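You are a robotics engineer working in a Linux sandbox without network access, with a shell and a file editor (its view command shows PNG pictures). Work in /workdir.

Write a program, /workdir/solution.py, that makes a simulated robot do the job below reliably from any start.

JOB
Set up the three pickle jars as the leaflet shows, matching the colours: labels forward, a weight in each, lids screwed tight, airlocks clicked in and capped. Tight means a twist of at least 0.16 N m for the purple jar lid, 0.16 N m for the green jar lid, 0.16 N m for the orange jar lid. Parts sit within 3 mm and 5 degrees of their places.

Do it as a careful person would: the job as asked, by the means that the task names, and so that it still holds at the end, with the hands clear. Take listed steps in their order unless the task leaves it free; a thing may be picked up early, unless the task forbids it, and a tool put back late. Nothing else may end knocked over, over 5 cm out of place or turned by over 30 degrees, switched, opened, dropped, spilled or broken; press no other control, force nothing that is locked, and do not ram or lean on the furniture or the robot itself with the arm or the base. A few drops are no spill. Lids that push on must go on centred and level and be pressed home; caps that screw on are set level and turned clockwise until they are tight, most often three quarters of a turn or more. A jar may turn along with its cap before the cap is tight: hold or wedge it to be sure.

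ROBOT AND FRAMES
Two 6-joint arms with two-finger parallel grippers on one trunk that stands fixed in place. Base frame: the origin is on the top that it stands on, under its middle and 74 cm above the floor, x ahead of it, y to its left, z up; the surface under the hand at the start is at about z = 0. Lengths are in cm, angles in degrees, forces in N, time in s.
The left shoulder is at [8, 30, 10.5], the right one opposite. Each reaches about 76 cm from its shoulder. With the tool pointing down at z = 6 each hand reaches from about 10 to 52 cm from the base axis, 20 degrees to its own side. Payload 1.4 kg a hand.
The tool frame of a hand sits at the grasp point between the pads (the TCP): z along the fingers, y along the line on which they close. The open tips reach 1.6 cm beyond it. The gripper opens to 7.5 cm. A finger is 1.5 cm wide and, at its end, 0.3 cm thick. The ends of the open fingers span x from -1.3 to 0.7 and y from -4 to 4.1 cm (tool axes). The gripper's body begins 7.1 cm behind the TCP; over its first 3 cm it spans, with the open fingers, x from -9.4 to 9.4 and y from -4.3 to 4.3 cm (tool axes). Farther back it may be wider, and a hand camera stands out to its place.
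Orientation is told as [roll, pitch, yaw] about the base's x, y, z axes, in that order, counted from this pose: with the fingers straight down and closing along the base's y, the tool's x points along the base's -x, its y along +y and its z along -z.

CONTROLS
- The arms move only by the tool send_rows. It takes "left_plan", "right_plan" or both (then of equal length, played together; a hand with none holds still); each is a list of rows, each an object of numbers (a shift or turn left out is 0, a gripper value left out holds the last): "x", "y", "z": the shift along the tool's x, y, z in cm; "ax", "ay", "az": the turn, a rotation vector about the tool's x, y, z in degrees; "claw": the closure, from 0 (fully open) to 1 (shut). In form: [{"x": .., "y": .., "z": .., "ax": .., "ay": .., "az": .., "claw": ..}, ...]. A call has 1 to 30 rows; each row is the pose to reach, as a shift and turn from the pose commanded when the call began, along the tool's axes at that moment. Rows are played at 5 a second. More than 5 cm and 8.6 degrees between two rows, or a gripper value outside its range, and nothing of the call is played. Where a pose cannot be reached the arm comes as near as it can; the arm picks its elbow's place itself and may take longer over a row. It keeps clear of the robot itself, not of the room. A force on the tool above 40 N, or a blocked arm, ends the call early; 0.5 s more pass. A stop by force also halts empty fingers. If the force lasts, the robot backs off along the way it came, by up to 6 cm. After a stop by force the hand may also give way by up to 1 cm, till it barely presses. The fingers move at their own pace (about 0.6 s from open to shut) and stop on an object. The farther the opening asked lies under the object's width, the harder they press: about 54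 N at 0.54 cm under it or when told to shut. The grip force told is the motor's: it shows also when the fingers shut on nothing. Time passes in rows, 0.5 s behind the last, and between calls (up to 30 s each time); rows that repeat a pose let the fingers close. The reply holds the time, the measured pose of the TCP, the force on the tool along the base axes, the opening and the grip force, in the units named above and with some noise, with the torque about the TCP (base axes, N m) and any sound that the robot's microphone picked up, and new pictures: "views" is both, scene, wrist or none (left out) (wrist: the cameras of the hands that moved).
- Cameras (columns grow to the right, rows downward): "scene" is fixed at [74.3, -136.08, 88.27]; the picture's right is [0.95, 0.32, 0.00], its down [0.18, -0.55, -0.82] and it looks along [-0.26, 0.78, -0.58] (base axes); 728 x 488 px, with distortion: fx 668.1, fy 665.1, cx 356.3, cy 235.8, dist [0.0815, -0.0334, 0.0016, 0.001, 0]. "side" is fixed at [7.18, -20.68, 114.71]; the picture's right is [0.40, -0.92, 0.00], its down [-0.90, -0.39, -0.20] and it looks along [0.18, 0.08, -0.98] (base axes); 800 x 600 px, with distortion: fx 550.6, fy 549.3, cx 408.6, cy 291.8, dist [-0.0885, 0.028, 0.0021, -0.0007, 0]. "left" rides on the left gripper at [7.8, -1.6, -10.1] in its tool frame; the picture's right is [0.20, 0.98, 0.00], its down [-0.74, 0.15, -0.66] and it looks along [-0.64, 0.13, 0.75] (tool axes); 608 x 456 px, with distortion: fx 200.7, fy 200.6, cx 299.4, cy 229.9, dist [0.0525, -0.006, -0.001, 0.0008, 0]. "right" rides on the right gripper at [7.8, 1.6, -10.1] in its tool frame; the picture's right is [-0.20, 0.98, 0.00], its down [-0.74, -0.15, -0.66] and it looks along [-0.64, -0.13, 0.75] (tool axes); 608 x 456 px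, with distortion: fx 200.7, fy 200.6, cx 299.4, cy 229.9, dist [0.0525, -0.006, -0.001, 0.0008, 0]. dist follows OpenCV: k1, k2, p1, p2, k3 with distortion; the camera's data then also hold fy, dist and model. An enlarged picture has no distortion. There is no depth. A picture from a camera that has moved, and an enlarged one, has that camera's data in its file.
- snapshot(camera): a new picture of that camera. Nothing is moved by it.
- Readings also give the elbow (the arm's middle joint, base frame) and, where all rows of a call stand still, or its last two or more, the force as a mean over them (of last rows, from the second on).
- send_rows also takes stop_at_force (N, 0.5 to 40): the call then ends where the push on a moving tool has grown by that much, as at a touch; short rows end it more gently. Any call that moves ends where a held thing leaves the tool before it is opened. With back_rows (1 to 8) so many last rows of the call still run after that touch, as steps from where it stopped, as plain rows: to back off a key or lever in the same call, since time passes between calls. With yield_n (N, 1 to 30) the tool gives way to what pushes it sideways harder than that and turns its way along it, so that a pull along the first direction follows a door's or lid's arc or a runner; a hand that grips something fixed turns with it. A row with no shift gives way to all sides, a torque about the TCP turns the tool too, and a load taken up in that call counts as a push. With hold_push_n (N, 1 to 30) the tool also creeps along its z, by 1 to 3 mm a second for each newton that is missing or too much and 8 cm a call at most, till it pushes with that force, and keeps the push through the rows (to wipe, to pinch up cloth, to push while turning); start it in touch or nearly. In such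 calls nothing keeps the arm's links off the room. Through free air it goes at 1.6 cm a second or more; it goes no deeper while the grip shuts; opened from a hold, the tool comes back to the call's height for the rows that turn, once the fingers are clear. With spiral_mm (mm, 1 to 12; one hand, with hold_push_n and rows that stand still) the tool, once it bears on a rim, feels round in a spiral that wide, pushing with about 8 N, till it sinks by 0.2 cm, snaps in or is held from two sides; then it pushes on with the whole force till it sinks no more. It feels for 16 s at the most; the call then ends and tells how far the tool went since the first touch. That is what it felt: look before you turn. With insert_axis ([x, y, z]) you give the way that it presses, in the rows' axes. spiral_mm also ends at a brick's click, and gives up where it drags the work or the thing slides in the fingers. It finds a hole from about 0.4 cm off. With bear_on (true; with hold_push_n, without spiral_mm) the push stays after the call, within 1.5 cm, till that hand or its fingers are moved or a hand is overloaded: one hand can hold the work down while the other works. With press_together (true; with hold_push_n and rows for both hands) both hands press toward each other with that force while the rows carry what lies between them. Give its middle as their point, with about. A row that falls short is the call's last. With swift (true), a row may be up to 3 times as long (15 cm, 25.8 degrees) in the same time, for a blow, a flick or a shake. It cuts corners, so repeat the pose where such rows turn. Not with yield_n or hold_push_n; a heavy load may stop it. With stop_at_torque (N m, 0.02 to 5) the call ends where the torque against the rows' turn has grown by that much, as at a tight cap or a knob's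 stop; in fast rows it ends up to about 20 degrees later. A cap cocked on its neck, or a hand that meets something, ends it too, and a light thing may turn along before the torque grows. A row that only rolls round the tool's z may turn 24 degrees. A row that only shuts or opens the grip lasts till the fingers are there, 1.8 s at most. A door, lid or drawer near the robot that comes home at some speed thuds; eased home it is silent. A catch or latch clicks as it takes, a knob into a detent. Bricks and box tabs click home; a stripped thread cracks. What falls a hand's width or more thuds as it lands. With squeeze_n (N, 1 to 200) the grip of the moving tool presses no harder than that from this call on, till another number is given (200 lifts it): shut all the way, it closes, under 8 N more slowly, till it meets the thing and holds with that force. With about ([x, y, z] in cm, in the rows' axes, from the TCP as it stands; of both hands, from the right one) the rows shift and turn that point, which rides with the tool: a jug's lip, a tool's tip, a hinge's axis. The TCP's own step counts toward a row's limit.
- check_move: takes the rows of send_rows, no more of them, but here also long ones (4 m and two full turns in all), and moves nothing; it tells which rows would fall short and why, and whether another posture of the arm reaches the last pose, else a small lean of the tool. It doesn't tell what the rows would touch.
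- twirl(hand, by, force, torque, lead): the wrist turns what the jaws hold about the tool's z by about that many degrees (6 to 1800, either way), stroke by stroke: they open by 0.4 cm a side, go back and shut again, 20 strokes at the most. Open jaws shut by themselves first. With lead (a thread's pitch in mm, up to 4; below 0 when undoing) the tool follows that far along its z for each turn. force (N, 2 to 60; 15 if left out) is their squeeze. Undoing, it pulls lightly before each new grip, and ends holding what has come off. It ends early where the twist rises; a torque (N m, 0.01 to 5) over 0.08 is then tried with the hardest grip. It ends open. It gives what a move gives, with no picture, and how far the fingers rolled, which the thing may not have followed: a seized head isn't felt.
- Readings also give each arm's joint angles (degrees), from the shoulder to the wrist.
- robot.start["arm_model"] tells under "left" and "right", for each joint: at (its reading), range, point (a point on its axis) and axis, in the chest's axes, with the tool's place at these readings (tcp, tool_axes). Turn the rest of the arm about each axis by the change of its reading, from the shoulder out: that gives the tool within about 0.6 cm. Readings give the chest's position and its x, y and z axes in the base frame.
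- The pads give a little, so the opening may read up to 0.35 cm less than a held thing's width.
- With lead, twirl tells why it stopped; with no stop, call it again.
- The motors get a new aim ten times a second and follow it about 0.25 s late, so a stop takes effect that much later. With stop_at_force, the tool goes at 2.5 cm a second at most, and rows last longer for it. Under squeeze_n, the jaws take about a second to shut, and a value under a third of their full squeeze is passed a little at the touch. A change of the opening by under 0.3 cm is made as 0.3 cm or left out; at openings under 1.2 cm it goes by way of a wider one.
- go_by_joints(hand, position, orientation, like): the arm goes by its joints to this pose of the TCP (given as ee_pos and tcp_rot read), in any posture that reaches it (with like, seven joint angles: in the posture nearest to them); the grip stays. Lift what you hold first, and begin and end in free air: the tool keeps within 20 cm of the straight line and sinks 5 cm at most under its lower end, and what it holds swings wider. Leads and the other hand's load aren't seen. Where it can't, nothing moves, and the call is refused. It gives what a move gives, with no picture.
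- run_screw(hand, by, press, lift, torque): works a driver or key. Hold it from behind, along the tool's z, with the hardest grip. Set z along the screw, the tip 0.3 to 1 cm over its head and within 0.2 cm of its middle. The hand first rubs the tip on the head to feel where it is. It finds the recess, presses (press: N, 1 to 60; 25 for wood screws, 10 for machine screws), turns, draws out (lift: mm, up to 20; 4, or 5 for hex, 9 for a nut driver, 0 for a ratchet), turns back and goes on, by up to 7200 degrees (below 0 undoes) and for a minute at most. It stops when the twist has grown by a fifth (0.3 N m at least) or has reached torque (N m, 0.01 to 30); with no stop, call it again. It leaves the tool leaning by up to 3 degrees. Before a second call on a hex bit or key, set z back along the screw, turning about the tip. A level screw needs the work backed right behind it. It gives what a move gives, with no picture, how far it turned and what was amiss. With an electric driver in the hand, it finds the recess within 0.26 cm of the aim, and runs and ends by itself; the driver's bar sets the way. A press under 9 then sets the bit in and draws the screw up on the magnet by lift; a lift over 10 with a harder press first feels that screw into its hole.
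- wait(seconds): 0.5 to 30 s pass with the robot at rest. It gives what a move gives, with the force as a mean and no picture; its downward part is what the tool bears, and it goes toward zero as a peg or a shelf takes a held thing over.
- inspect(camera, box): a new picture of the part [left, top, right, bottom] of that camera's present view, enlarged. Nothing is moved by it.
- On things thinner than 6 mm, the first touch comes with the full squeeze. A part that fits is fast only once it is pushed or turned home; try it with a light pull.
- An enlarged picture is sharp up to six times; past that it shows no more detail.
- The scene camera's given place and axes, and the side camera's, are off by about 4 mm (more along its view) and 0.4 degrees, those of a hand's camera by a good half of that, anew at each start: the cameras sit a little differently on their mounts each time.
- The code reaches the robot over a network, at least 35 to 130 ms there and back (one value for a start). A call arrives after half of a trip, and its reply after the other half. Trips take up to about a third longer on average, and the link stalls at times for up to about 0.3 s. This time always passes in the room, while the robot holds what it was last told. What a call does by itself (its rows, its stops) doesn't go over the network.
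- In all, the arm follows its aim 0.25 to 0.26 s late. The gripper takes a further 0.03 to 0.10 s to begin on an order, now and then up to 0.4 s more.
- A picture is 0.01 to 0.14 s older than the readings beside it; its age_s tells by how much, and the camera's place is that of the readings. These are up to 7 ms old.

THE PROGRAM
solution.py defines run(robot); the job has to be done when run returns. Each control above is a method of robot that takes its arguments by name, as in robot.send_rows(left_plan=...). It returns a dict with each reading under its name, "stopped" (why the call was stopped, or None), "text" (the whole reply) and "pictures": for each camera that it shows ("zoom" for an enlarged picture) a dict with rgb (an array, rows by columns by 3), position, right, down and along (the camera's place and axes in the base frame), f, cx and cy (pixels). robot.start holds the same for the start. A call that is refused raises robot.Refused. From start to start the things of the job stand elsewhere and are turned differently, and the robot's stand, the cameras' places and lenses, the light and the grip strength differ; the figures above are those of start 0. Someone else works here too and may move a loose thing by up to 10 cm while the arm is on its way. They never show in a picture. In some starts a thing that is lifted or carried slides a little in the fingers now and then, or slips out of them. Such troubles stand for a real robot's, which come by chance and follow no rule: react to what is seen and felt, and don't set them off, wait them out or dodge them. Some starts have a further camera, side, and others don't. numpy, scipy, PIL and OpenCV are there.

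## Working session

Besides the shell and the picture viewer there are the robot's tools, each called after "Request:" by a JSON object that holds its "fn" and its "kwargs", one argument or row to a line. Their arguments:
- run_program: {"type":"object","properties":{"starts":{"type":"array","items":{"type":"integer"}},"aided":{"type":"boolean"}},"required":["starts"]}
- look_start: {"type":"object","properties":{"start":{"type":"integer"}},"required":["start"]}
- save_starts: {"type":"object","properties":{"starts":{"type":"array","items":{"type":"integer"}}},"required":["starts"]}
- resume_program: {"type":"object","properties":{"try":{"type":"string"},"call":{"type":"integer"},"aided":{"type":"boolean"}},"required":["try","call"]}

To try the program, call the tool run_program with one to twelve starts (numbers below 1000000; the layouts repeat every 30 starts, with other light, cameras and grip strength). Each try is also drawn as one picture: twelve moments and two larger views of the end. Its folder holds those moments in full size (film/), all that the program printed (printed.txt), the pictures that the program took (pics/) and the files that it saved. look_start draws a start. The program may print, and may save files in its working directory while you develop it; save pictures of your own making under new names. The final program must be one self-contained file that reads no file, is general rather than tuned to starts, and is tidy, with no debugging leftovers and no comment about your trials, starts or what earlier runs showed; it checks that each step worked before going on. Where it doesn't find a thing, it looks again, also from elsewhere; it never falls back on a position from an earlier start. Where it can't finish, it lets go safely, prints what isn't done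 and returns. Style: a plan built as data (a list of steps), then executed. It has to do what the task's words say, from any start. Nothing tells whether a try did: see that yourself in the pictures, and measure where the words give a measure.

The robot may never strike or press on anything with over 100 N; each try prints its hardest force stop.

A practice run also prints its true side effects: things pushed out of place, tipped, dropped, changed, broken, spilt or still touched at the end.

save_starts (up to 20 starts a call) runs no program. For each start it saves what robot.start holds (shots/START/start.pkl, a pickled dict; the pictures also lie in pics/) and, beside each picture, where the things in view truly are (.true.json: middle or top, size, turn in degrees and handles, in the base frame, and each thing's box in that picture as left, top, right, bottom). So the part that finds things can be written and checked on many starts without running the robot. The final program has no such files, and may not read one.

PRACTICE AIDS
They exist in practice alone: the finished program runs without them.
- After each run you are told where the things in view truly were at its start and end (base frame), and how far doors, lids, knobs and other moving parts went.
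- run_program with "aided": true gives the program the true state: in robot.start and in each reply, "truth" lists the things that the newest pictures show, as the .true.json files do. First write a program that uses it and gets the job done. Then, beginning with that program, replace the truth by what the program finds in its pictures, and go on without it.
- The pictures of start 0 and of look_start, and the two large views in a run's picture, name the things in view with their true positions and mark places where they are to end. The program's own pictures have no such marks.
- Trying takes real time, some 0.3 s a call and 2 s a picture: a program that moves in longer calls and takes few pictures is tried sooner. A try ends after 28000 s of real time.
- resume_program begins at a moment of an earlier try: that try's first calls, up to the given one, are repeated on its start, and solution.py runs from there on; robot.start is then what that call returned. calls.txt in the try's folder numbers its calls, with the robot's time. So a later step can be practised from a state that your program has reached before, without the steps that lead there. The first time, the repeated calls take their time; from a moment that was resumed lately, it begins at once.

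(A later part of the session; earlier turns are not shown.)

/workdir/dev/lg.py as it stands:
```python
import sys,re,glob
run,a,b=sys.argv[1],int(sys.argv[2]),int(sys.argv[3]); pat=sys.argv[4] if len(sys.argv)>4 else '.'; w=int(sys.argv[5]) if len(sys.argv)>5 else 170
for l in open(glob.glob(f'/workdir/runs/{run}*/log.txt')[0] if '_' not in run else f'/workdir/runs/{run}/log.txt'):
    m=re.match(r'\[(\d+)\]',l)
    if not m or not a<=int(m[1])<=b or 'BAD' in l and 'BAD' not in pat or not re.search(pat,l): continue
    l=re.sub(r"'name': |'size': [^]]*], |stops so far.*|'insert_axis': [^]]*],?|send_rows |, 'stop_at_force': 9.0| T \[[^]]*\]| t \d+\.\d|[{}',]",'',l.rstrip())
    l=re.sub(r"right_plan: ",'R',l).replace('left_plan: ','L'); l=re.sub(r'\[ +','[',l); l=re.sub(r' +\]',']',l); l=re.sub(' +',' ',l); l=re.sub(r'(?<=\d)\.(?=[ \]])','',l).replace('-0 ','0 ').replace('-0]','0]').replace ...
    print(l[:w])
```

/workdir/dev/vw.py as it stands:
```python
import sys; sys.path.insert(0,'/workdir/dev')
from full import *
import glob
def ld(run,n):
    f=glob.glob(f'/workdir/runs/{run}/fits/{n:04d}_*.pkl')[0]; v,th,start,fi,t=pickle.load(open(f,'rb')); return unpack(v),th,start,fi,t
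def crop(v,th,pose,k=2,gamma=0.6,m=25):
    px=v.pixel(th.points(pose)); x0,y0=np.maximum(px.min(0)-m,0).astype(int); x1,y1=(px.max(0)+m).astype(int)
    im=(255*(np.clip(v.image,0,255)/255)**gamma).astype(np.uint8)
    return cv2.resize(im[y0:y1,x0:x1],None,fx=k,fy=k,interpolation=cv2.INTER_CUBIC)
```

View /workdir/runs/027_start2/film.png

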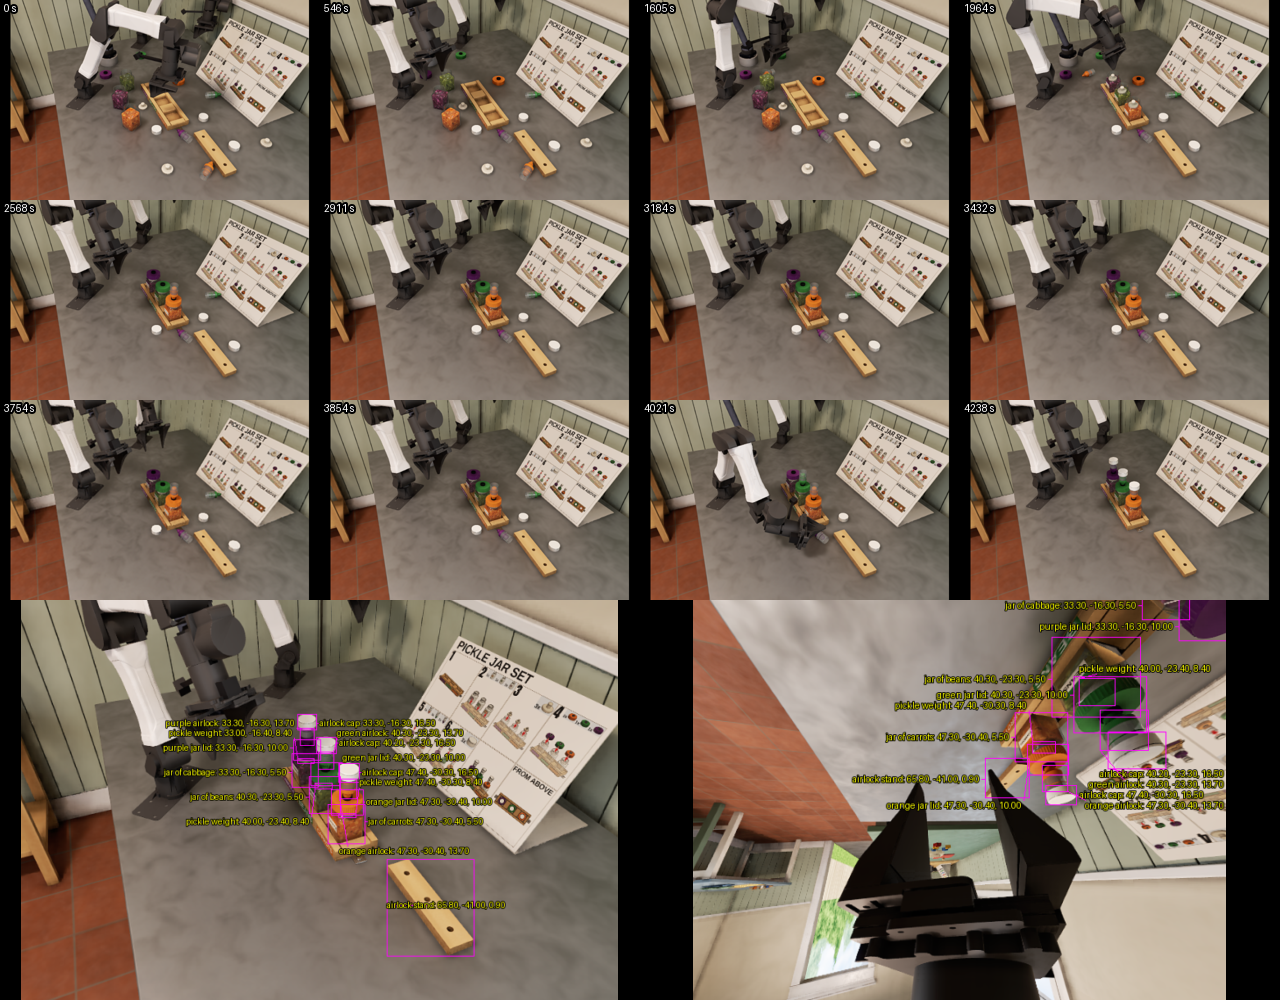

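```bash
cd /workdir/dev && python lg.py 027_start29 195 262 . 190
```

```text
[195] R1 pos [43.59 -27.2 8.51] F [1.6 -0.1 -2.6] w 5.58 51.1
[196] R1 pos [43.59 -27.2 8.51] F [0.8 -0.1 -3.2] w 5.58 51.1
[197] R1 pos [43.56 -27.24 8.55] F [2.2 0.0 -1.6] w 5.58 51.0
[198] R4 pos [43.7 -27.22 7.31] F [0.2 -0.4 -0.1] w 5.58 51.4
[199] R1 pos [43.69 -27.18 6.95] F [0.6 0.5 -1.5] w 5.58 50.8
[200] R6 hold_push_n: 3 pos [43.69 -27.14 6.2] F [0.5 0.29 -1.08] w 5.58 51.0
[201] R2 pos [43.78 -27.21 6.22] F [-1.6 -0.01 -0.34] w 7.18 0.1
[202] R8 pos [43.76 -27.3 13.18] F [-2.6 -0.1 -0.8] w 7.18 0.0
[203] ~ jar of carrots [43.7 -27.1 8.1] -> [43.8 -26.9 5.5] yaw -45.0 -45.0 tilt 0
[203] m orange jar ok q 0.98 vis 1.00 moved [0.1 0 -0.2 0.3 -0.2 0] at [43.94 -27.09 5.29] lean 0.4 err [0.14 -0.19 -0.21] tilt 0 yaw -45.0 -46 right labels [2 -1 -1 -0.5]
[203] CHECKPOINT 03_203
[203] cpu 102
[203] == put_in jar green
[205] == pick green jar@[21.31 -24.73 3.89] Move(right cost 7.1 via to [32 -48 0] tilts [20.01 20])
[206] R2 pos [43.74 -27.36 13.26] F [-0.97 0.47 -1.15] w 7.49 0.1
[207] R29 pos [21.06 -24.7 12.25] F [1.0 1.1 0.7] w 7.49 0.1
[208] m green jar ok q 0.69 vis 1.00 moved [0.2 -0.1 0 -0.1 0 0.1] at [21.31 -24.93 4.6] lean 0.0 err [0.11 -0.03 -0.1] tilt 0 yaw -57.0 -57 right labels [0.8 0 0 -0.5]
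[209] R1 pos [21.08 -24.99 12.26] F [0.2 1.3 0.6] w 7.49 0.1
[210] m green jar ok q 0.68 vis 1.00 moved [0 0 0 -0.1 0 -0.3] at [21.33 -24.96 4.62] lean 0.1 err [0.13 -0.06 -0.08] tilt 0 yaw -57.0 -58 right labels [0.8 0 0 -1]
[211] R13 pos [20.98 -25.31 5.89] F [0.5 -0.6 1.4] w 7.49 0.0
[212] R2 pos [21.06 -25.13 5.3] F [0.0 -1.1 0.4] w 7.49 0.0
[213] R5 squeeze_n: 50 pos [21.08 -25.12 5.31] F [0.55 0.22 0.79] w 5.58 51.2
[214] R3 pos [21.03 -25.13 8.31] F [0.4 0.1 -1.8] w 5.63 0.1
[215] held green jar NO q 0.69 vis 0.93 moved [0.2 -0.1 -2.9 -0.6 -1.2 0.4] at [21.29 -25.1 4.68] lean 1.5 err [0.09 0.1 -0.02] tilt 0 yaw -56.0 -57 right labels [0.8 0 0 -1]
[215] == put_down right arr(1 4 4)
[216] R17 pos [32.27 -47.43 8.45] F [0.5 -1.0 -2.3] w 5.54 49.7
[217] held green jar NO q 0.67 vis 0.92 moved [0.2 -0.1 -3 -0.6 -0.9 0.4] at [31.74 -48.16 4.74] lean 0.9 err [-0.26 -0.16 -0.06] tilt 1 yaw -59.0 -60 right labels [0.8 0 0 -1]
[218] R5 pos [32.21 -47.55 8.3] F [-1.5 1.2 -1.3] w 5.54 49.2 STOP stopped in row 2 (right hand): the force on the tool changed by as much as was asked; the commanded pose now lies on the ro
[219] R5 pos [32.22 -47.53 8.28] F [-0.5 0.2 0.3] w 5.54 49.7 STOP stopped in row 2 (right hand): the force on the tool changed by as much as was asked; the commanded pose now lies on the ro
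[220] R5 pos [32.17 -47.51 8.27] F [-1.8 1.8 0.2] w 5.54 49.6 STOP stopped in row 3 (right hand): the force on the tool changed by as much as was asked; the commanded pose now lies on the ro
[221] R5 pos [32.12 -47.58 8.29] F [-0.9 0.8 0.7] w 5.54 49.3 STOP stopped in row 3 (right hand): the force on the tool changed by as much as was asked; the commanded pose now lies on the ro
[222] R5 pos [32.14 -47.54 8.29] F [-2.3 0.5 0.7] w 5.54 49.1 STOP stopped in row 3 (right hand): the force on the tool changed by as much as was asked; the commanded pose now lies on the ro
[223] R5 pos [32.12 -47.56 8.27] F [2.5 -1.7 4.4] w 5.54 49.9 STOP stopped in row 3 (right hand): the force on the tool changed by as much as was asked; the commanded pose now lies on the ro
[224] R5 pos [32.13 -47.65 8.3] F [-2.0 2.2 -1.3] w 5.54 49.6 STOP stopped in row 3 (right hand): the force on the tool changed by as much as was asked; the commanded pose now lies on the ro
[224] !! put_down the right hand is held back
[224] !! put_in the right hand is held back
[224] == recover
[225] wait seconds: 0.5 pos [32.15 -47.67 8.31] F [-1.87 1.65 -0.76] w 5.54 49.6
[226] wait seconds: 0.5 pos [32.15 -47.67 8.31] F [-1.79 1.62 -0.86] w 5.54 49.3
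[227] R6 pos [32.19 -47.57 17.04] F [-2.6 0.8 -4.4] w 5.54 49.4
[228] held green jar NO q 0.70 vis 0.92 moved [0.2 -0.1 -3 -0.7 -1 0.2] at [31.68 -48.32 13.33] lean 0.9 err [-0.32 -0.22 -0.07] tilt 1 yaw -58.0 -60 right labels [0.8 0 0 -1]
[228] == set_aside right
[228] == put_down right arr(252 4 4) arr(252)
[229] R6 pos [35.98 -47.33 8.64] F [-0.1 -0.1 -2.3] w 5.54 50.1
[230] R1 pos [36.23 -47.34 8.4] F [-3.2 1.5 -4.1] w 5.54 50.0
[231] held green jar NO q 0.46 vis 0.92 moved [2.3 0 -2.3 0.8 -24.9 0.4] at [36.21 -48.07 4.92] lean 24.8 err [0.11 -0.27 0.22] tilt 1 yaw -29.0 -30 right labels [0.8 0 0 -1]
[232] R5 pos [36.34 -47.57 8.33] F [-1.8 2.2 -1.9] w 5.54 49.3 STOP stopped in row 3 (right hand): the force on the tool changed by as much as was asked; the commanded pose now lies on the r
[233] R5 pos [36.28 -47.59 8.32] F [-3.5 1.1 -3.5] w 5.54 49.4 STOP stopped in row 2 (right hand): the force on the tool changed by as much as was asked; the commanded pose now lies on the r
[234] R5 pos [36.28 -47.59 8.29] F [-0.6 1.8 -1.2] w 5.54 49.4 STOP stopped in row 2 (right hand): the force on the tool changed by as much as was asked; the commanded pose now lies on the r
[235] R5 pos [36.36 -47.71 8.28] F [-3.0 1.4 -1.0] w 5.54 49.7 STOP stopped in row 3 (right hand): the force on the tool changed by as much as was asked; the commanded pose now lies on the r
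[236] R5 pos [36.4 -47.74 8.28] F [-2.2 2.1 -0.3] w 5.54 49.5 STOP stopped in row 3 (right hand): the force on the tool changed by as much as was asked; the commanded pose now lies on the ro
[237] R5 pos [36.44 -47.74 8.28] F [-1.1 1.8 -1.4] w 5.54 49.6 STOP stopped in row 3 (right hand): the force on the tool changed by as much as was asked; the commanded pose now lies on the r
[238] R5 pos [36.43 -47.78 8.29] F [1.6 0.0 3.8] w 5.54 50.2 STOP stopped in row 4 (right hand): the force on the tool changed by as much as was asked; the commanded pose now lies on the row
[238] !! put_down the right hand is held back
[238] !! set_aside the right hand is held back
[238] !! recover the right hand is held back
[238] == recover
[239] wait seconds: 0.5 pos [36.43 -47.79 8.28] F [0.91 0.2 2.95] w 5.54 49.5
[240] wait seconds: 0.5 pos [36.43 -47.78 8.28] F [0.6 0.51 3.1] w 5.54 49.8
[241] R7 pos [36.3 -47.53 17.28] F [-1.8 2.4 -5.6] w 5.54 49.2
[242] held green jar NO q 0.73 vis 0.92 moved [0.2 -0.1 -2.9 -0.9 -0.7 0.4] at [36 -48.12 13.54] lean 0.6 err [-0.2 -0.12 -0.16] tilt 2 yaw -29.0 -30 right labels [0.8 0 0 -1]
[242] == set_aside right
[242] == put_down right arr(252 4 4) arr(252)
[243] R5 pos [36.19 -47.4 8.45] F [-0.1 -1.0 -2.1] w 5.54 49.4
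[244] held green jar NO q 0.45 vis 0.92 moved [2.2 0 -2.2 0.8 -25 0.3] at [36.05 -48.08 5.01] lean 24.7 err [0.05 -0.28 0.21] tilt 1 yaw -28.0 -30 right labels [0.8 0 0 -1]
[245] R5 pos [36.49 -47.69 8.26] F [-1.1 0.5 -0.3] w 5.54 49.5 STOP stopped in row 3 (right hand): the force on the tool changed by as much as was asked; the commanded pose now lies on the r
[246] R4 pos [36.46 -47.66 8.25] F [-2.0 1.8 -0.5] w 5.54 50.0 STOP stopped in row 3 (right hand): the force on the tool changed by as much as was asked; the commanded pose now lies on the r
[247] R4 pos [36.49 -47.72 8.28] F [-2.7 2.0 -0.9] w 5.54 49.8 STOP stopped in row 3 (right hand): the force on the tool changed by as much as was asked; the commanded pose now lies on the r
[248] R5 pos [36.55 -47.81 8.28] F [-2.1 1.5 -1.0] w 5.54 49.6 STOP stopped in row 3 (right hand): the force on the tool changed by as much as was asked; the commanded pose now lies on the r
[249] R5 pos [36.53 -47.82 8.29] F [-1.0 1.4 -2.0] w 5.54 49.9 STOP stopped in row 3 (right hand): the force on the tool changed by as much as was asked; the commanded pose now lies on the r
[250] R5 pos [36.59 -47.84 8.29] F [-1.1 1.6 -0.9] w 5.54 49.5 STOP stopped in row 3 (right hand): the force on the tool changed by as much as was asked; the commanded pose now lies on the r
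[251] R5 pos [36.59 -47.8 8.28] F [-2.6 1.6 -1.0] w 5.54 49.2 STOP stopped in row 3 (right hand): the force on the tool changed by as much as was asked; the commanded pose now lies on the ro
[251] !! put_down the right hand is held back
[251] !! set_aside the right hand is held back
[251] !! recover the right hand is held back
[251] == recover
[252] wait seconds: 0.5 pos [36.56 -47.86 8.28] F [-1.63 1.58 -0.35] w 5.54 49.2
[253] wait seconds: 0.5 pos [36.56 -47.86 8.28] F [-1.64 1.39 -0.23] w 5.54 49.5
[254] R7 pos [36.4 -47.7 17.12] F [-1.6 2.0 -4.4] w 5.54 50.0
[255] held green jar NO q 0.74 vis 0.92 moved [0.1 -0.2 -2.9 -1 -0.3 0.4] at [36.05 -48.32 13.4] lean 1.2 err [-0.15 -0.22 -0.1] tilt 2 yaw -29.0 -30 right labels [0.8 0 0 -1]
[255] == set_aside right
[255] == put_down right arr(252 4 4) arr(252)
[256] R5 pos [36.24 -47.41 8.4] F [0.1 -0.4 -2.9] w 5.54 49.5
[257] held green jar NO q 0.68 vis 0.92 moved [0.1 -0.1 -3 -0.8 -0.2 0.6] at [35.91 -48.01 4.65] lean 1.1 err [-0.09 -0.11 -0.15] tilt 2 yaw -28.0 -29 right labels [0.8 0 0 -1]
[258] R5 pos [36.61 -47.64 8.25] F [-1.7 0.1 0.2] w 5.54 49.7 STOP stopped in row 3 (right hand): the force on the tool changed by as much as was asked; the commanded pose now lies on the ro
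[259] R4 pos [36.63 -47.65 8.26] F [0.2 0.6 -0.3] w 5.54 49.3 STOP stopped in row 2 (right hand): the force on the tool changed by as much as was asked; the commanded pose now lies on the ro
[260] R5 pos [36.67 -47.75 8.28] F [0.2 0.8 0.0] w 5.54 49.6 STOP stopped in row 3 (right hand): the force on the tool changed by as much as was asked; the commanded pose now lies on the row
[261] R5 pos [36.72 -47.8 8.28] F [1.1 -0.7 1.9] w 5.54 49.8 STOP stopped in row 3 (right hand): the force on the tool changed by as much as was asked; the commanded pose now lies on the row
[262] R5 pos [36.65 -47.72 8.28] F [-2.5 1.8 -2.7] w 5.54 49.7 STOP stopped in row 3 (right hand): the force on the tool changed by as much as was asked; the commanded pose now lies on the r
```

```bash
cd /workdir/dev && python lg.py 027_start7 650 672 . 190; echo ....; python lg.py 027_start7 772 792 . 190; echo; python lg.py 027_start20 780 800 . 190
```

```text
[650] R2 pos [31.77 -35.03 17.32] F [0.87 -0.25 -0.76] w 4.48 0.1
[651] R4 pos [31.86 -35.04 20.34] F [-2.7 0.5 -1.9] w 4.48 0.0
[651] CHECKPOINT 13_651
[651] cpu 144
[651] == click_airlock green
[651] == put_in airlock green
[652] ~ pickle weight [31.7 -34.9 8.4] -> [31.9 -34.7 8.4] yaw -18.0 -18.0 tilt 0
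[652] ~ jar of carrots [31.9 -34.9 5.5] -> [32.0 -34.9 5.5] yaw -90.0 -90.0 tilt 0
[652] ~ orange jar lid [31.9 -34.9 10.0] -> [32.0 -34.9 10.0] yaw -131.0 -131.0 tilt 0
[652] ~ orange airlock [32.0 -34.9 13.8] -> [32.0 -34.9 13.7] yaw 131.0 131.0 tilt 0
[653] == pick green airlock@[41.71 -65.27 1.43] Move(right cost 6.0 final to [31.97 -25 11.7] tilts [17.46 75])
[654] R28 pos [40.36 -66.28 7.22] F [-2.9 3.8 -0.6] w 4.48 0.1
[655] m green airlock ok q 0.53 vis 1.00 moved [-0.1 0 0.3 -0.9 3.7 -0.6] at [41.42 -65.43 1.56] lean 87.8 err [0.02 0.07 0.06] tilt 90 yaw -141.0 -141 right
[656] R1 pos [40.39 -66.37 7.27] F [-1.4 0.6 -0.3] w 4.48 0.2
[657] m green airlock ok q 0.52 vis 1.00 moved [0.2 0 0 0 0 0.5] at [41.38 -65.44 1.65] lean 87.8 err [-0.02 0.06 0.15] tilt 90 yaw -141.0 -141 right
[658] R8 pos [40.11 -66.35 3.17] F [2.4 -2.6 0.3] w 4.48 0.1
[659] R1 pos [40.2 -66.39 2.89] F [2.2 -2.6 0.9] w 4.48 0.1
[660] R5 squeeze_n: 40 pos [40.23 -66.52 3.05] F [0.6 -0.69 0.29] w 2.9 35.6
[661] R3 pos [40.21 -66.53 6.06] F [-3.8 3.6 -1.3] w 2.9 34.8
[662] held green airlock ok q 0.64 vis 0.60 moved [0.3 0 0.1 -0.1 -0.5 0.1] at [41.29 -65.47 4.94] lean 88.4 err [-0.11 0.03 0.14] tilt 90 yaw 130.0 -141 right
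[662] !! put_in the green airlock sits too askew in the fingers
[662] !! click_airlock the green airlock sits too askew in the fingers
[662] == recover
[663] wait seconds: 0.5 pos [40.22 -66.54 6.07] F [-2.33 2.78 -0.89] w 2.9 35.5
[664] wait seconds: 0.5 pos [40.22 -66.54 6.07] F [-2.31 2.55 -0.9] w 2.9 35.3
[665] R8 pos [40.53 -66.87 16.11] F [5.0 -3.5 1.4] w 2.9 34.9
[666] held green airlock ok q 0.66 vis 0.60 moved [0 0 0 -0.1 0 0] at [41.72 -65.94 14.96] lean 89.3 err [-0.08 -0.04 0.16] tilt 91 yaw 132.0 -142 right
[666] == set_aside right
[666] == put_down right arr(924 4 4) arr(924)
[667] R20 pos [27.59 -51.72 5.52] F [1.2 -1.6 0.0] w 2.9 35.4
[668] held green airlock ok q 0.56 vis 0.60 moved [0 -0.1 0 0.2 -0.6 0.1] at [28 -52.02 4.45] lean 90.4 err [-0.1 -0.02 0.15] tilt 91 yaw 38.0 121 right
[669] R5 pos [27.61 -51.83 3.53] F [0.9 0.1 0.5] w 2.9 35.8
[670] R1 pos [27.55 -51.71 3.26] F [-0.4 1.1 -0.2] w 2.9 35.2
[671] R6 hold_push_n: 2 pos [27.54 -51.71 2.99] F [-0.51 0.47 0.58] w 2.9 35.5
[672] R2 pos [27.54 -51.69 2.89] F [-0.79 0.62 0.28] w 4.48 0.2
....
[772] R2 pos [31.74 -35.05 17.99] F [0.67 -0.21 1.86] w 5.38 0.0
[773] R4 pos [31.71 -35.11 21.84] F [-2.2 0.9 -2.3] w 5.38 0.0
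[774] ~ airlock cap [31.9 -35.0 18.6] -> [32.0 -35.0 16.5] yaw -171.0 -171.0 tilt 0
[774] m cap ok q 0.80 vis 1.00 moved [-0.1 0 0 -1 1.2 0] at [32.03 -34.92 16.5] lean 1.6 err [0.03 0.08 0] tilt 0 yaw -171.0 -90 right
[774] CHECKPOINT 16_774
[774] cpu 160
[774] == put_in cap green
[775] == pick cap@[44.03 -32.5 0.82] Move(right cost 3.4 final to [31.96 -24.97 17.5] tilts [14.99 15])
[776] R21 pos [44.02 -32.31 6.57] F [1.9 0.1 0.4] w 5.38 0.1
[777] m cap ok q 0.88 vis 1.00 moved [0 0 -0.2 0 0.1 0] at [44.04 -32.52 0.61] lean 0.1 err [-0.06 0.08 -0.19] tilt 0 yaw -134.0 -50 right
[778] R1 pos [44.16 -32.36 6.24] F [2.2 -0.7 0.6] w 5.38 0.0
[779] m cap ok q 0.83 vis 1.00 moved [0 0 -0.2 0 0.1 0] at [44.06 -32.5 0.64] lean 0.2 err [-0.04 0.1 -0.16] tilt 0 yaw -134.0 -50 right
[780] R7 pos [44.29 -32.54 3.13] F [-0.8 -0.4 0.5] w 5.38 0.1
[781] R2 pos [44.18 -32.5 2.39] F [-0.7 0.6 1.9] w 5.38 0.0
[782] R5 squeeze_n: 20 pos [44.18 -32.59 2.33] F [-1.22 0.32 0.14] w 3.67 15.7
[783] R3 pos [44.22 -32.57 5.11] F [-0.6 -0.1 -1.3] w 3.67 16.4
[784] held cap ok q 0.62 vis 0.67 moved [0.3 0 -0.1 -0.4 -3.1 0.1] at [44.17 -32.72 3.27] lean 2.9 err [0.07 -0.12 -0.23] tilt 0 yaw -134.0 -50 right
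[784] !! put_in the cap sits too askew in the fingers
[784] == recover
[785] wait seconds: 0.5 pos [44.23 -32.57 5.12] F [0.19 -0.04 -1.38] w 3.67 16.0
[786] wait seconds: 0.5 pos [44.23 -32.57 5.13] F [0.26 0.1 -1.28] w 3.67 15.6
[787] R14 pos [51.61 -32.9 26.9] F [-3.3 0.3 -3.7] w 3.67 16.0
[788] held cap ok q 0.70 vis 0.32 moved [-0.5 0.2 2.9 0.4 -41.8 0] at [50.91 -31.99 27.25] lean 60.1 err [-1.09 1.21 1.75] tilt 21 yaw -132.0 -70 right
[788] == set_aside right
[788] == put_down right arr(960 4 4) arr(960)
[788] !! put_down the cap sits too askew in the fingers
[788] !! set_aside the cap sits too askew in the fingers
[788] !! recover the cap sits too askew in the fingers
[788] == recover
[789] wait seconds: 0.5 pos [51.66 -32.9 27.02] F [-2.58 -0.19 -1.95] w 3.67 15.6
[790] wait seconds: 0.5 pos [51.66 -32.9 27.02] F [-2.77 0.1 -1.9] w 3.67 15.7
[791] held cap ok q 0.50 vis 0.45 moved [0.1 0.1 0.8 -0.1 -8.1 0] at [50.59 -31.52 27.67] lean 67.8 err [-1.41 1.68 2.17] tilt 21 yaw -132.0 -78 right
[791] == set_aside right
[791] == put_down right arr(960 4 4) arr(960)
[791] !! put_down the cap sits too askew in the fingers
[791] !! set_aside the cap sits too askew in the fingers
[791] !! recover the cap sits too askew in the fingers
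[791] == recover
[792] wait seconds: 0.5 pos [51.66 -32.9 27.02] F [-2.3 0.26 -1.55] w 3.67 15.9

[780] R28 pos [56.91 -59.04 7.3] F [1.7 -1.7 1.3] w 4.5 0.0
[781] R1 pos [57.44 -59.0 7.25] F [-3.5 3.3 -1.5] w 4.5 0.0
[782] m green airlock ok q 0.49 vis 1.00 moved [0 0.1 -0.4 -0.7 -1.4 -1.7] at [56.86 -58.97 1.43] lean 90.5 err [-0.04 -0.17 -0.07] tilt 90 yaw 21.0 21 right
[783] R1 pos [57.05 -58.84 6.94] F [4.4 -2.7 1.5] w 4.5 0.1
[784] R1 pos [57.1 -59.05 7.16] F [-1.8 1.9 -0.6] w 4.5 0.1
[785] m green airlock ok q 0.50 vis 1.00 moved [0.1 0.1 0 0.1 0 1.8] at [56.85 -59.03 1.55] lean 90.4 err [-0.05 -0.23 0.05] tilt 90 yaw 21.0 21 right
[786] R8 pos [56.96 -59.4 3.84] F [-0.6 -0.5 0.4] w 4.5 0.0
[787] R1 pos [57.04 -59.29 3.45] F [1.2 -0.5 1.0] w 4.5 0.1
[788] R1 pos [57.05 -59.22 3.01] F [0.9 -0.3 1.0] w 4.5 0.1
[789] R1 pos [57.05 -59.24 2.92] F [-3.8 2.9 0.3] w 4.5 0.1
[790] R5 squeeze_n: 40 pos [57.11 -59.31 2.98] F [-2.09 2.01 0.22] w 2.88 33.1
[791] R3 pos [57.17 -59.31 5.91] F [-3.5 3.0 -1.6] w 2.88 32.9
[792] held green airlock ok q 0.49 vis 0.70 moved [0.6 0 0.3 -0.4 -19.7 -0.1] at [57.07 -59.18 3.93] lean 109.8 err [0.07 -0.28 -0.57] tilt 90 yaw -142.0 18 right
[792] == put_down right arr(1 4 4)
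[792] !! put_down the green airlock sits too askew in the fingers
[792] !! put_in the green airlock sits too askew in the fingers
[792] !! click_airlock the green airlock sits too askew in the fingers
[792] == recover
[793] wait seconds: 0.5 pos [57.18 -59.32 5.92] F [-3.57 2.75 -0.73] w 2.88 32.9
[794] wait seconds: 0.5 pos [57.18 -59.32 5.92] F [-3.25 2.64 -0.66] w 2.88 33.1
[795] R9 pos [54.28 -57.41 15.69] F [5.0 -3.4 1.5] w 2.88 33.1
[796] held green airlock ok q 0.53 vis 0.79 moved [0.1 -0.1 -0.3 -1.1 -1.2 0] at [53.96 -57.36 13.91] lean 111.1 err [-0.14 -0.26 -0.19] tilt 90 yaw -57.0 17 right
[796] == set_aside right
[796] == put_down right arr(1308 4 4) arr(1308)
[796] !! put_down the green airlock sits too askew in the fingers
[796] !! set_aside the green airlock sits too askew in the fingers
[796] !! recover the green airlock sits too askew in the fingers
[796] == recover
[797] wait seconds: 0.5 pos [54.28 -57.41 15.67] F [3.04 -2.17 0.64] w 2.88 33.2
[798] wait seconds: 0.5 pos [54.27 -57.41 15.67] F [2.88 -2.2 0.5] w 2.88 33.1
[799] R2 pos [53.13 -56.68 17.34] F [3.8 -2.3 0.4] w 2.88 33.0
[800] held green airlock ok q 0.55 vis 0.80 moved [0 0 0 -0.4 -0.6 0.1] at [52.85 -56.66 15.53] lean 111.9 err [-0.05 -0.26 -0.27] tilt 90 yaw -51.0 17 right
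[800] == set_aside right
[800] == put_down right arr(1296 4 4) arr(1296)
[800] !! put_down the green airlock sits too askew in the fingers
[800] !! set_aside the green airlock sits too askew in the fingers
[800] !! recover the green airlock sits too askew in the fingers
[800] == recover
```

```bash
cd /workdir/dev && cat mont.py; python mont.py 2>&1 | tail -1; ls ../runs/027_start20/fits | grep -E "^0(785|792|796|800)" | head; ls ../runs/027_start7/fits | grep -E "^0(784|788|791|662)"
```

```text
import sys
from PIL import Image, ImageDraw
def mont(files,out,cols=3,w=600):
    ims=[Image.open(f).convert('RGB') for f in files]
    h=max(int(i.height*w/i.width) for i in ims)
    rows=(len(ims)+cols-1)//cols
    W=Image.new('RGB',(cols*w,rows*h))
    for j,(i,f) in enumerate(zip(ims,files)):
        i=i.resize((w,int(i.height*w/i.width)),Image.LANCZOS)
        ImageDraw.Draw(i).text((3,3),f.split('/')[-1],fill=(255,255,0))
        W.paste(i,((j%cols)*w,(j//cols)*h))
    W.save(out)
if __name__=='__main__': mont(sys.argv[4:],sys.argv[1],int(sys.argv[2]),int(sys.argv[3]))
IndexError: list index out of range
0785_measure_airlock.jpg
0785_measure_airlock.pkl
0792_measure_held_airlock.jpg
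0792_measure_held_airlock.pkl
0796_measure_held_airlock.jpg
0796_measure_held_airlock.pkl
0800_measure_held_airlock.jpg
0800_measure_held_airlock.pkl
0662_measure_held_airlock.jpg
0662_measure_held_airlock.pkl
0784_measure_held_cap.jpg
0784_measure_held_cap.pkl
0788_measure_held_cap.jpg
0788_measure_held_cap.pkl
0791_measure_held_cap.jpg
0791_measure_held_cap.pkl
```

```bash
cd /workdir/runs && python ../dev/mont.py /tmp/m.png 3 480 027_start20/fits/07{85_measure,92_measure_held,96_measure_held}_airlock.jpg 027_start7/fits/07{84,88,91}_measure_held_cap.jpg; cd ../dev; python lg.py 027_start2 0 4000 '==|!!|CHECK|BAD' 130 | grep -v -E "put_down|CHECKP|== put_in" | head -90
```

```text
[0] == survey
[5] == calibrate right
[24] == search
[310] == calibrate left
[419] !! search not found: green airlock
[419] == recover
[421] == search
[792] !! search not found: green airlock
[792] == recover
[794] == search
[1169] !! search not found: green airlock
[1169] == recover
[1171] == search
[1463] == read_rack
[1467] == lay_out
[1469] == get_at orange airlock@[65.45 -49.7 1.5] arr(612 4 4) arr(612 1)
[1469] == drag orange airlock@[65.45 -49.7 1.5] Drag(right cost 7.4 gain [-1.67 0.34 0] tilt 50)
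[1481] == get_at orange airlock@[64.06 -49.39 1.5] arr(612 4 4) arr(612 1)
[1481] == drag orange airlock@[64.06 -49.39 1.5] Drag(right cost 6.3 gain [-1.67 0.34 0] tilt 50)
[1492] == get_at orange airlock@[63.1 -49.14 1.5] arr(612 4 4) arr(612 1)
[1492] == drag orange airlock@[63.1 -49.14 1.5] Drag(right cost 5.6 gain [-1.66 0.36 0] tilt 50)
[1503] == get_at orange airlock@[61.76 -48.69 1.5] arr(612 4 4) arr(612 1)
[1503] == drag orange airlock@[61.76 -48.69 1.5] Drag(right cost 4.8 gain [-1.66 0.39 0] tilt 50)
[1514] == pick orange airlock@[59.88 -48.14 1.5] Move(right cost 4.3 final to [14.32 -10.9 1.48] tilts [18.01 1])
[1537] == get_at weight@[82.12 -30.34 0.99] arr(540 4 4) arr(540 1)
[1537] == drag weight@[82.12 -30.34 0.99] Drag(right cost 9.4 gain [-3.25 -0.56 0] tilt 70)
[1553] == get_at weight@[79.32 -30.32 0.99] arr(540 4 4) arr(540 1)
[1553] == drag weight@[79.32 -30.32 0.99] Drag(right cost 4.3 gain [-3.3 0.01 0] tilt 62)
[1564] == get_at weight@[75.98 -30.12 0.99] arr(540 4 4) arr(540 1)
[1564] == drag weight@[75.98 -30.12 0.99] Drag(right cost 2.8 gain [-3.3 0.01 0] tilt 50)
[1575] == pick weight@[72.32 -30.48 0.99] Move(right cost 1.9 final to [32 12 0] tilts [48.12 48])
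[1596] == put_stand_back
[1602] == pick orange jar@[34.03 -39.71 3.75] Move(right cost 3.0 final to [47.54 -30.46 3] tilts [19.93 20])
[1640] == pick green jar@[21.22 -18.09 3.89] Move(right cost 3.4 final to [40.51 -23.33 3] tilts [20 20])
[1675] == pick purple jar@[24.32 -30.8 3.94] Move(right cost 3.3 final to [33.51 -16.19 3] tilts [19.93 20])
[1707] == pick weight@[32.34 12.45 1] Move(right cost 2.8 final to [47.47 -30.5 10.7] tilts [20.02 20])
[1713] == lose weight@[32.72 12.62 1]
[1713] !! lose the weight is no longer where it was
[1713] !! pick the weight is no longer where it was
[1713] !! put_in the weight is no longer where it was
[1713] == recover
[1716] == search
[1731] == pick weight@[53.37 -53.57 0.98] Move(right cost 2.8 final to [47.47 -30.5 10.7] tilts [20.01 20])
[1757] == pick weight@[37.25 17.56 0.98] Move(right cost 3.5 final to [40.49 -23.33 10.7] tilts [30 30])
[1790] == pick weight@[33.53 -28.04 0.97] Move(right cost 3.3 final to [33.5 -16.18 10.7] tilts [29.99 30])
[1817] == screw_lid orange
[1819] == pick orange lid@[41.77 -4.19 1.22] Move(right cost 2.7 final to [47.49 -30.47 10.7] tilts [15 15])
[1896] == screw_lid green
[1898] == pick green lid@[14.35 12.43 1.18] Move(right cost 2.7 final to [40.48 -23.35 10.7] tilts [14.99 15])
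[1967] == screw_lid purple
[1969] == pick purple lid@[6.33 -12.33 1.19] Move(right cost 3.3 final to [33.49 -16.19 10.7] tilts [19.99 20])
[2040] == click_airlock orange
[2042] == pick orange airlock@[16.21 -8.2 1.48] Move(right cost 2.9 final to [47.47 -30.49 11.7] tilts [22.25 68])
[2090] == click_airlock green
[2092] == pick green airlock@[60.76 -9.27 1.57] Move(right cost 11.7 via to [18.32 -10.9 1.48] tilts [35.84 41])
[2094] == lose green airlock@[60.76 -9.27 1.57]
[2094] !! lose the green airlock is no longer where it was
[2094] !! pick the green airlock is no longer where it was
[2094] !! put_in the green airlock is no longer where it was
[2094] !! click_airlock the green airlock is no longer where it was
[2094] == recover
[2097] == search
[2318] !! search not found: green airlock
[2318] == recover
[2320] == search
[2527] !! search not found: green airlock
[2527] == recover
[2529] == search
[2733] !! search not found: green airlock
[2733] == recover
[2735] == search
[2950] !! search not found: green airlock
[2950] == recover
[2952] == search
[3069] == click_airlock green
[3071] == pick green airlock@[59.4 -9.96 1.32] Move(right cost 5.8 final to [40.47 -23.34 11.7] tilts [26.94 61])
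[3121] == click_airlock purple
[3123] == get_at purple airlock@[54.21 -38.25 1.46] arr(36 4 4) arr(42)
[3123] == drag purple airlock@[54.21 -38.25 1.46] Drag(right cost 7.3 gain [-0.87 -1.46 0] tilt 73)
[3135] == pick purple airlock@[52.89 -39.01 1.46] Move(right cost 6.9 final to [33.47 -16.18 11.7] tilts [13.56 96])
[3148] !! put_in the purple airlock sits too askew in the fingers
[3148] !! click_airlock the purple airlock sits too askew in the fingers
[3148] == recover
[3152] == set_aside right
[3160] == search
[3160] == click_airlock purple
[3162] == pick purple airlock@[32.24 -35.86 1.48] Move(right cost 3.4 final to [33.47 -16.18 11.7] tilts [21.19 68])
[3202] == pick cap@[58.77 -25.54 0.81] Move(right cost 3.6 final to [47.46 -30.47 17.5] tilts [24.99 25])
[3230] == pick cap@[43.91 -38.84 0.81] Move(right cost 4.1 final to [40.46 -23.32 17.5] tilts [25 25])
[3256] == pick cap@[71.95 -36.18 0.82] Move(right cost 4.8 final to [33.47 -16.18 17.5] tilts [44.98 45])
```

View /tmp/m.png

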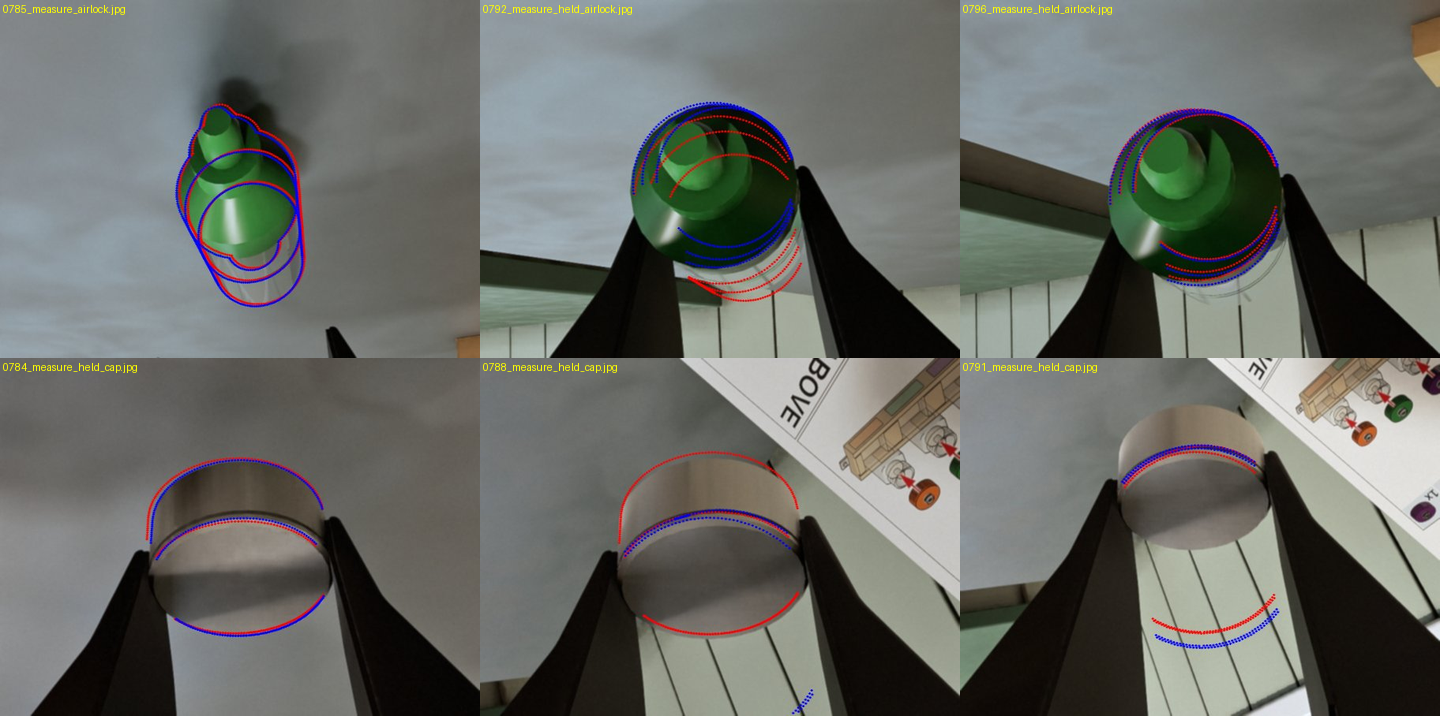

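```bash
cd /workdir/dev && python lg.py 027_start2 24 420 'identify green airlock' 170 | head -12;  python lg.py 027_start2 1400 1463 'identify green airlock' 170 | tail -3; python lg.py 027_start2 2090 2096 . 170; python lg.py 027_start2 3050 3076 'identify green airlock|m green' 170; python lg.py 027_start2 1707 1714 . 170; cat heldtest.py
```

```text
[37] identify green airlock ok q 0.43 vis 0.70 [0 0 0.27 0 0.37 0.74] moved [-0.1 0.2 -0.4 -1.8 0.8 0.4] at [59.82 -10.11 1.47] lean 89.2 err [0.52 -0.31 -0.03] tilt 90 y
[38] identify green airlock ok q 0.22 vis 0.59 [0 0.24 0.24 0.18 0.19 0.34] moved [0.1 -0.1 -1.1 -1.5 -0.9 0] at [21.84 -15.29 1.48] lean 90.9 err [-37.46 -5.49 -0.02] ti
[72] identify green airlock NO q 0.35 vis 1.00 [0.66 0.68 0.37 0.03 0.1 0.49] moved [-0.1 -0.6 -0.9 1.3 2.9 -0.9] at [16.51 -13.5 1.5] lean 87.1 err [-42.79 -3.7 0] tilt 
[73] identify green airlock NO q 0.65 vis 0.08 [0.83 0.45 0 0 0 0] moved [0 0.4 -0.7 -4.2 0.3 0] at [62.05 -8.67 1.47] lean 89.7 err [2.75 1.13 -0.03] tilt 90 yaw -151.0 
[85] identify green airlock ok q 0.33 vis 0.76 [0 0 0.22 0 0.38 0.5] moved [0.1 -0.6 -0.4 -0.9 -2.9 0] at [59.44 -10.2 1.38] lean 92.9 err [0.14 -0.4 -0.12] tilt 90 yaw -
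[86] identify green airlock NO q 0.11 vis 1.00 [0.87 0.52 0.04 0 0 0.11] moved [0.2 0 0.2 2.4 -1.5 0] at [56.05 -13.66 1.57] lean 91.5 err [-3.25 -3.86 0.07] tilt 90 yaw 
[87] identify green airlock ok q 0.32 vis 0.78 [0 0 0.05 0 0.35 0.66] moved [-0.3 -0.1 -0.5 -1.5 1.4 0.4] at [59.58 -10.41 1.29] lean 88.6 err [0.28 -0.61 -0.21] tilt 90 
[93] identify green airlock ok q 0.26 vis 0.84 [0.21 0.08 0.1 0.39 0.16 0.48] moved [-0.2 -0.2 0 9.5 1 -0.3] at [60.75 -9.43 1.29] lean 89.0 err [1.45 0.37 -0.21] tilt 90
[97] identify green airlock ok q 0.44 vis 0.70 [0 0 0.24 0 0.36 0.75] moved [-0.1 0.2 -0.4 -1.9 0.9 1] at [59.82 -10.11 1.47] lean 89.2 err [0.52 -0.31 -0.03] tilt 90 yaw
[98] identify green airlock ok q 0.43 vis 0.70 [0 0 0.27 0 0.36 0.74] moved [-0.1 0.2 -0.4 -1.8 0.8 1.1] at [59.82 -10.11 1.47] lean 89.2 err [0.52 -0.31 -0.03] tilt 90 y
[99] identify green airlock NO q 0.80 vis 0.04 [0.8 0 0 0 0 0] moved [0 0.1 0.3 0.7 -0.3 0] at [62.63 -8.01 1.48] lean 90.3 err [3.33 1.79 -0.02] tilt 90 yaw -151.0 61 me
[104] identify green airlock NO q 0.65 vis 0.08 [0.83 0.43 0 0 0 0] moved [0 0.1 0.4 -4 -0.8 -0.1] at [62.05 -8.76 1.48] lean 90.8 err [2.75 1.04 -0.02] tilt 90 yaw -151.
[1455] identify green airlock ok q 0.26 vis 0.84 [0 0.25 0.42 0.07 0.08 0.3] moved [-0.1 1.1 -1 0.9 -2.4 -0.2] at [58.65 -9.48 1.28] lean 92.4 err [-0.65 0.32 -0.22] tilt
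[1456] identify green airlock ok q 0.27 vis 1.00 [0 0.31 0.42 0 0.02 0.38] moved [-0.1 -0.6 0 0.4 2.4 0] at [57.81 -8.09 1.48] lean 87.6 err [-1.49 1.71 -0.02] tilt 90 ya
[1463] identify green airlock ok q 0.36 vis 0.50 [0 0 0.48 0 0.28 0.42] moved [0.4 -0.6 0.4 1.9 -5.6 0] at [60.76 -9.27 1.57] lean 95.6 err [1.46 0.53 0.07] tilt 90 yaw -
[2090] R4 pos [47.21 -30.49 21.16] F [-2.7 0.4 -1.9] w 4.47 0.1
[2090] CHECKPOINT 12_2090
[2090] cpu 960
[2090] == click_airlock green
[2090] == put_in airlock green
[2091] ~ jar of carrots [47.4 -30.4 5.5] -> [47.3 -30.4 5.5] yaw -44.0 -44.0 tilt 0
[2091] ~ pickle weight [47.5 -30.3 8.4] -> [47.4 -30.3 8.4] yaw -59.0 -59.0 tilt 0
[2091] ~ orange jar lid [47.4 -30.4 10.0] -> [47.3 -30.4 10.0] yaw 180.0 180.0 tilt 0
[2091] ~ orange airlock [47.5 -30.4 13.8] -> [47.3 -30.4 13.7] yaw 7.0 9.0 tilt 0
[2092] == pick green airlock@[60.76 -9.27 1.57] Move(right cost 11.7 via to [18.32 -10.9 1.48] tilts [35.84 41])
[2093] R22 pos [60.65 -8.92 8.47] F [1.9 -0.1 1.5] w 4.47 0.1
[2094] m green airlock NO q 0.24 vis 1.00 moved [-0.2 0.3 0 3.6 -4.4 0.7] at [60.74 -9.34 1.06] lean 99.5 err [1.44 0.46 -0.44] tilt 90 yaw -151.0 21 right
[2094] == lose green airlock@[60.76 -9.27 1.57]
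[2094] !! lose the green airlock is no longer where it was
[2094] !! pick the green airlock is no longer where it was
[2094] !! put_in the green airlock is no longer where it was
[2094] !! click_airlock the green airlock is no longer where it was
[2094] == recover
[2095] wait seconds: 0.5 pos [60.64 -8.92 8.45] F [1.19 0.19 0.95] w 4.47 0.0
[2096] wait seconds: 0.5 pos [60.64 -8.89 8.35] F [0.26 0.36 0.73] w 4.47 0.2
[3055] identify green airlock NO q 0.28 vis 1.00 [0.87 0.93 0.17 0.54 0.06 0.34] moved [0.1 0 0 -1.2 -1 -0.2] at [59.63 -9.88 1.51] lean 91.0 err [0.33 -0.08 0.01] tilt 9
[3056] identify green airlock ok q 0.26 vis 1.00 [0 0.18 0.39 0.03 0.04 0.41] moved [0.2 0.9 0 -3.2 1.9 -0.3] at [59.74 -9.5 1.84] lean 88.1 err [0.44 0.3 0.34] tilt 90 y
[3057] identify green airlock NO q 0.22 vis 0.25 [0 0 0.89 0 0.08 0.09] moved [-0.5 0.8 -1.1 -0.9 0.1 0] at [48.39 -16.09 1.02] lean 89.9 err [-10.91 -6.29 -0.48] tilt 90
[3058] identify green airlock NO q 0.20 vis 0.22 [0 0 0.89 0 0.1 0.05] moved [-0.4 0.7 -1.1 -2.4 -0.7 0.2] at [48.4 -16.11 1.01] lean 90.7 err [-10.9 -6.31 -0.49] tilt 90
[3061] identify green airlock ok q 0.32 vis 0.53 [0.6 0.02 0.12 0 0.17 0.62] moved [-0.1 -0.5 -0.1 6.2 -2.7 0.1] at [60.05 -9.81 1.24] lean 92.7 err [0.75 -0.01 -0.26] ti
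[3062] identify green airlock ok q 0.32 vis 0.54 [0.11 0.6 0.02 0 0.28 0.64] moved [-0.2 0.2 0.1 -0.6 2.5 -0.2] at [59.78 -9.91 1.4] lean 87.5 err [0.48 -0.11 -0.1] tilt 
[3063] identify green airlock ok q 0.32 vis 0.53 [0.13 0.63 0.02 0 0.2 0.67] moved [-0.2 0 -0.2 -0.2 2.1 0.1] at [59.81 -9.89 1.4] lean 87.9 err [0.51 -0.09 -0.1] tilt 90
[3066] identify green airlock ok q 0.28 vis 0.53 [0.41 0 0.11 0 0.21 0.53] moved [0 -0.4 0 3.3 0.6 -0.4] at [59.47 -9.64 1.51] lean 89.4 err [0.17 0.16 0.01] tilt 90 yaw 
[3067] identify green airlock ok q 0.53 vis 0.84 [0 0 0.3 0.4 0.37 0.78] moved [-0.1 -0.6 -1.3 -3.1 1.7 0.1] at [58.91 -9.95 1.48] lean 88.3 err [-0.39 -0.15 -0.02] tilt 
[3069] identify green airlock ok q 0.58 vis 0.97 [0.78 0.93 0.41 0.41 0.39 0.78] moved [-0.3 0.7 0 12.6 2.1 -0.3] at [59.4 -9.96 1.32] lean 87.9 err [0.1 -0.16 -0.18] til
[1707] == pick weight@[32.34 12.45 1] Move(right cost 2.8 final to [47.47 -30.5 10.7] tilts [20.02 20])
[1708] R2 pos [33.33 -15.35 14.77] F [0.72 0.04 0.1] w 3.6 0.0
[1709] R15 pos [30.88 13.59 8.46] F [0.5 1.1 0.3] w 3.6 0.1
[1710] ~ pickle weight [31.9 12.1 1.2] -> [32.5 12.9 1.2] yaw -86.0 -87.0 tilt 0
[1710] m weight ok q 0.70 vis 1.00 moved [0.3 -0.2 -0.3 0 0 0] at [32.72 12.62 0.88] lean 0.0 err [0.22 -0.28 -0.32] tilt 0 yaw -87.0 60 right
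[1711] R2 pos [31.33 13.64 8.18] F [-1.4 -3.8 -0.7] w 3.6 0.0
[1712] R1 pos [31.37 13.67 7.87] F [1.5 3.5 0.2] w 3.6 0.2
[1713] ~ pickle weight [32.5 12.9 1.2] -> [36.3 17.7 1.2] yaw -87.0 -90.0 tilt 0
[1713] m weight NO q 0.09 vis 1.00 moved [1.3 -0.4 0.4 0 0 0] at [33.67 13.53 1.66] lean 0.0 err [-2.63 -4.17 0.46] tilt 0 yaw -90.0 60 right
[1713] == lose weight@[32.72 12.62 1]
[1713] !! lose the weight is no longer where it was
[1713] !! pick the weight is no longer where it was
[1713] !! put_in the weight is no longer where it was
[1713] == recover
[1714] wait seconds: 0.5 pos [31.38 13.68 7.86] F [-0.77 -0.73 -0.67] w 3.6 0.1
from vw import *
from multiprocessing import Pool
MOUNT={}
for r in ('025_start29','025_start0','025_start7','025_start4'):
    n,B,_=pickle.load(open(glob.glob(f'/workdir/runs/{r}/cp_00*')[0],'rb')); e=B.calibration.errors('right'); MOUNT[r]=frame(e[12:15],e[15:])@B.calibration.mounts['right']
def one(fn):
    v,th,s,f,t=pickle.load(open(fn,'rb')); v=unpack(v); name=fn.split('/')[3][9:]+' '+fn.split('/')[-1][:4]
    th=Thing(th.kind,th.colour,s); tool=v.pose@np.linalg.inv(MOUNT[fn.split('/')[3]]); hold=np.linalg.inv(tool)@f.pose
    g=fit_held(v,th,tool,hold); rng=np.random.default_rng(1); res=[g]; t0=time.process_time()
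    for k in range(6):
        d=rng.uniform(-1,1,3)*[0.8,0.8,12]
        h=frame(Z+[d[0],0,d[1]],d[2]*Y)@frame(-Z)@np.linalg.inv(tool)@g.pose
        res.append(fit_held(v,th,tool,h))
    b=best_of(res); e=np.array([between(b.pose,r.pose) for r in res])
    if th.kind!='jar': e[:,5]=0
    return th.kind,f"{name} {str(th):14s} q {b.quality:.2f} lab {max(b.by_piece[-4:]) if th.kind=='jar' else 0:.1f} lean {lean(b.pose):.0f}/{t and t['tilt']} miss "+' '.join(f'{norm(x[:3]):.1f}/{norm(x[3:]):.0f}({r.quality:.2f})' for x,r in zip(e,res) if norm(x[:3])>0.15 or norm(x[3:])>2.5),sum(norm(e[:,:3])>0.15),(time.process_time()-t0)/6
if __name__=='__main__':
    fs=[f for r in MOUNT for f in sorted(glob.glob(f'/workdir/runs/{r}/fits/*measure_held_{sys.argv[1]}.pkl'))]
    with Pool(2) as p: out=p.map(one,fs)
    for k in sorted({o[0] for o in out}): print(k,sum(o[0]==k for o in out)*7,'misses',sum(o[2] for o in out if o[0]==k),'time',np.mean([o[3] for o in out if o[0]==k]).round(2))
    print('\n'.join(o[1] for o in out if o[2])[:5000])Traceback (most recent call last):
  File "/workdir/dev/lg.py", line 8, in <module>
    print(l[:w])
    ~~~~~^^^^^^^
BrokenPipeError: [Errno 32] Broken pipe
```

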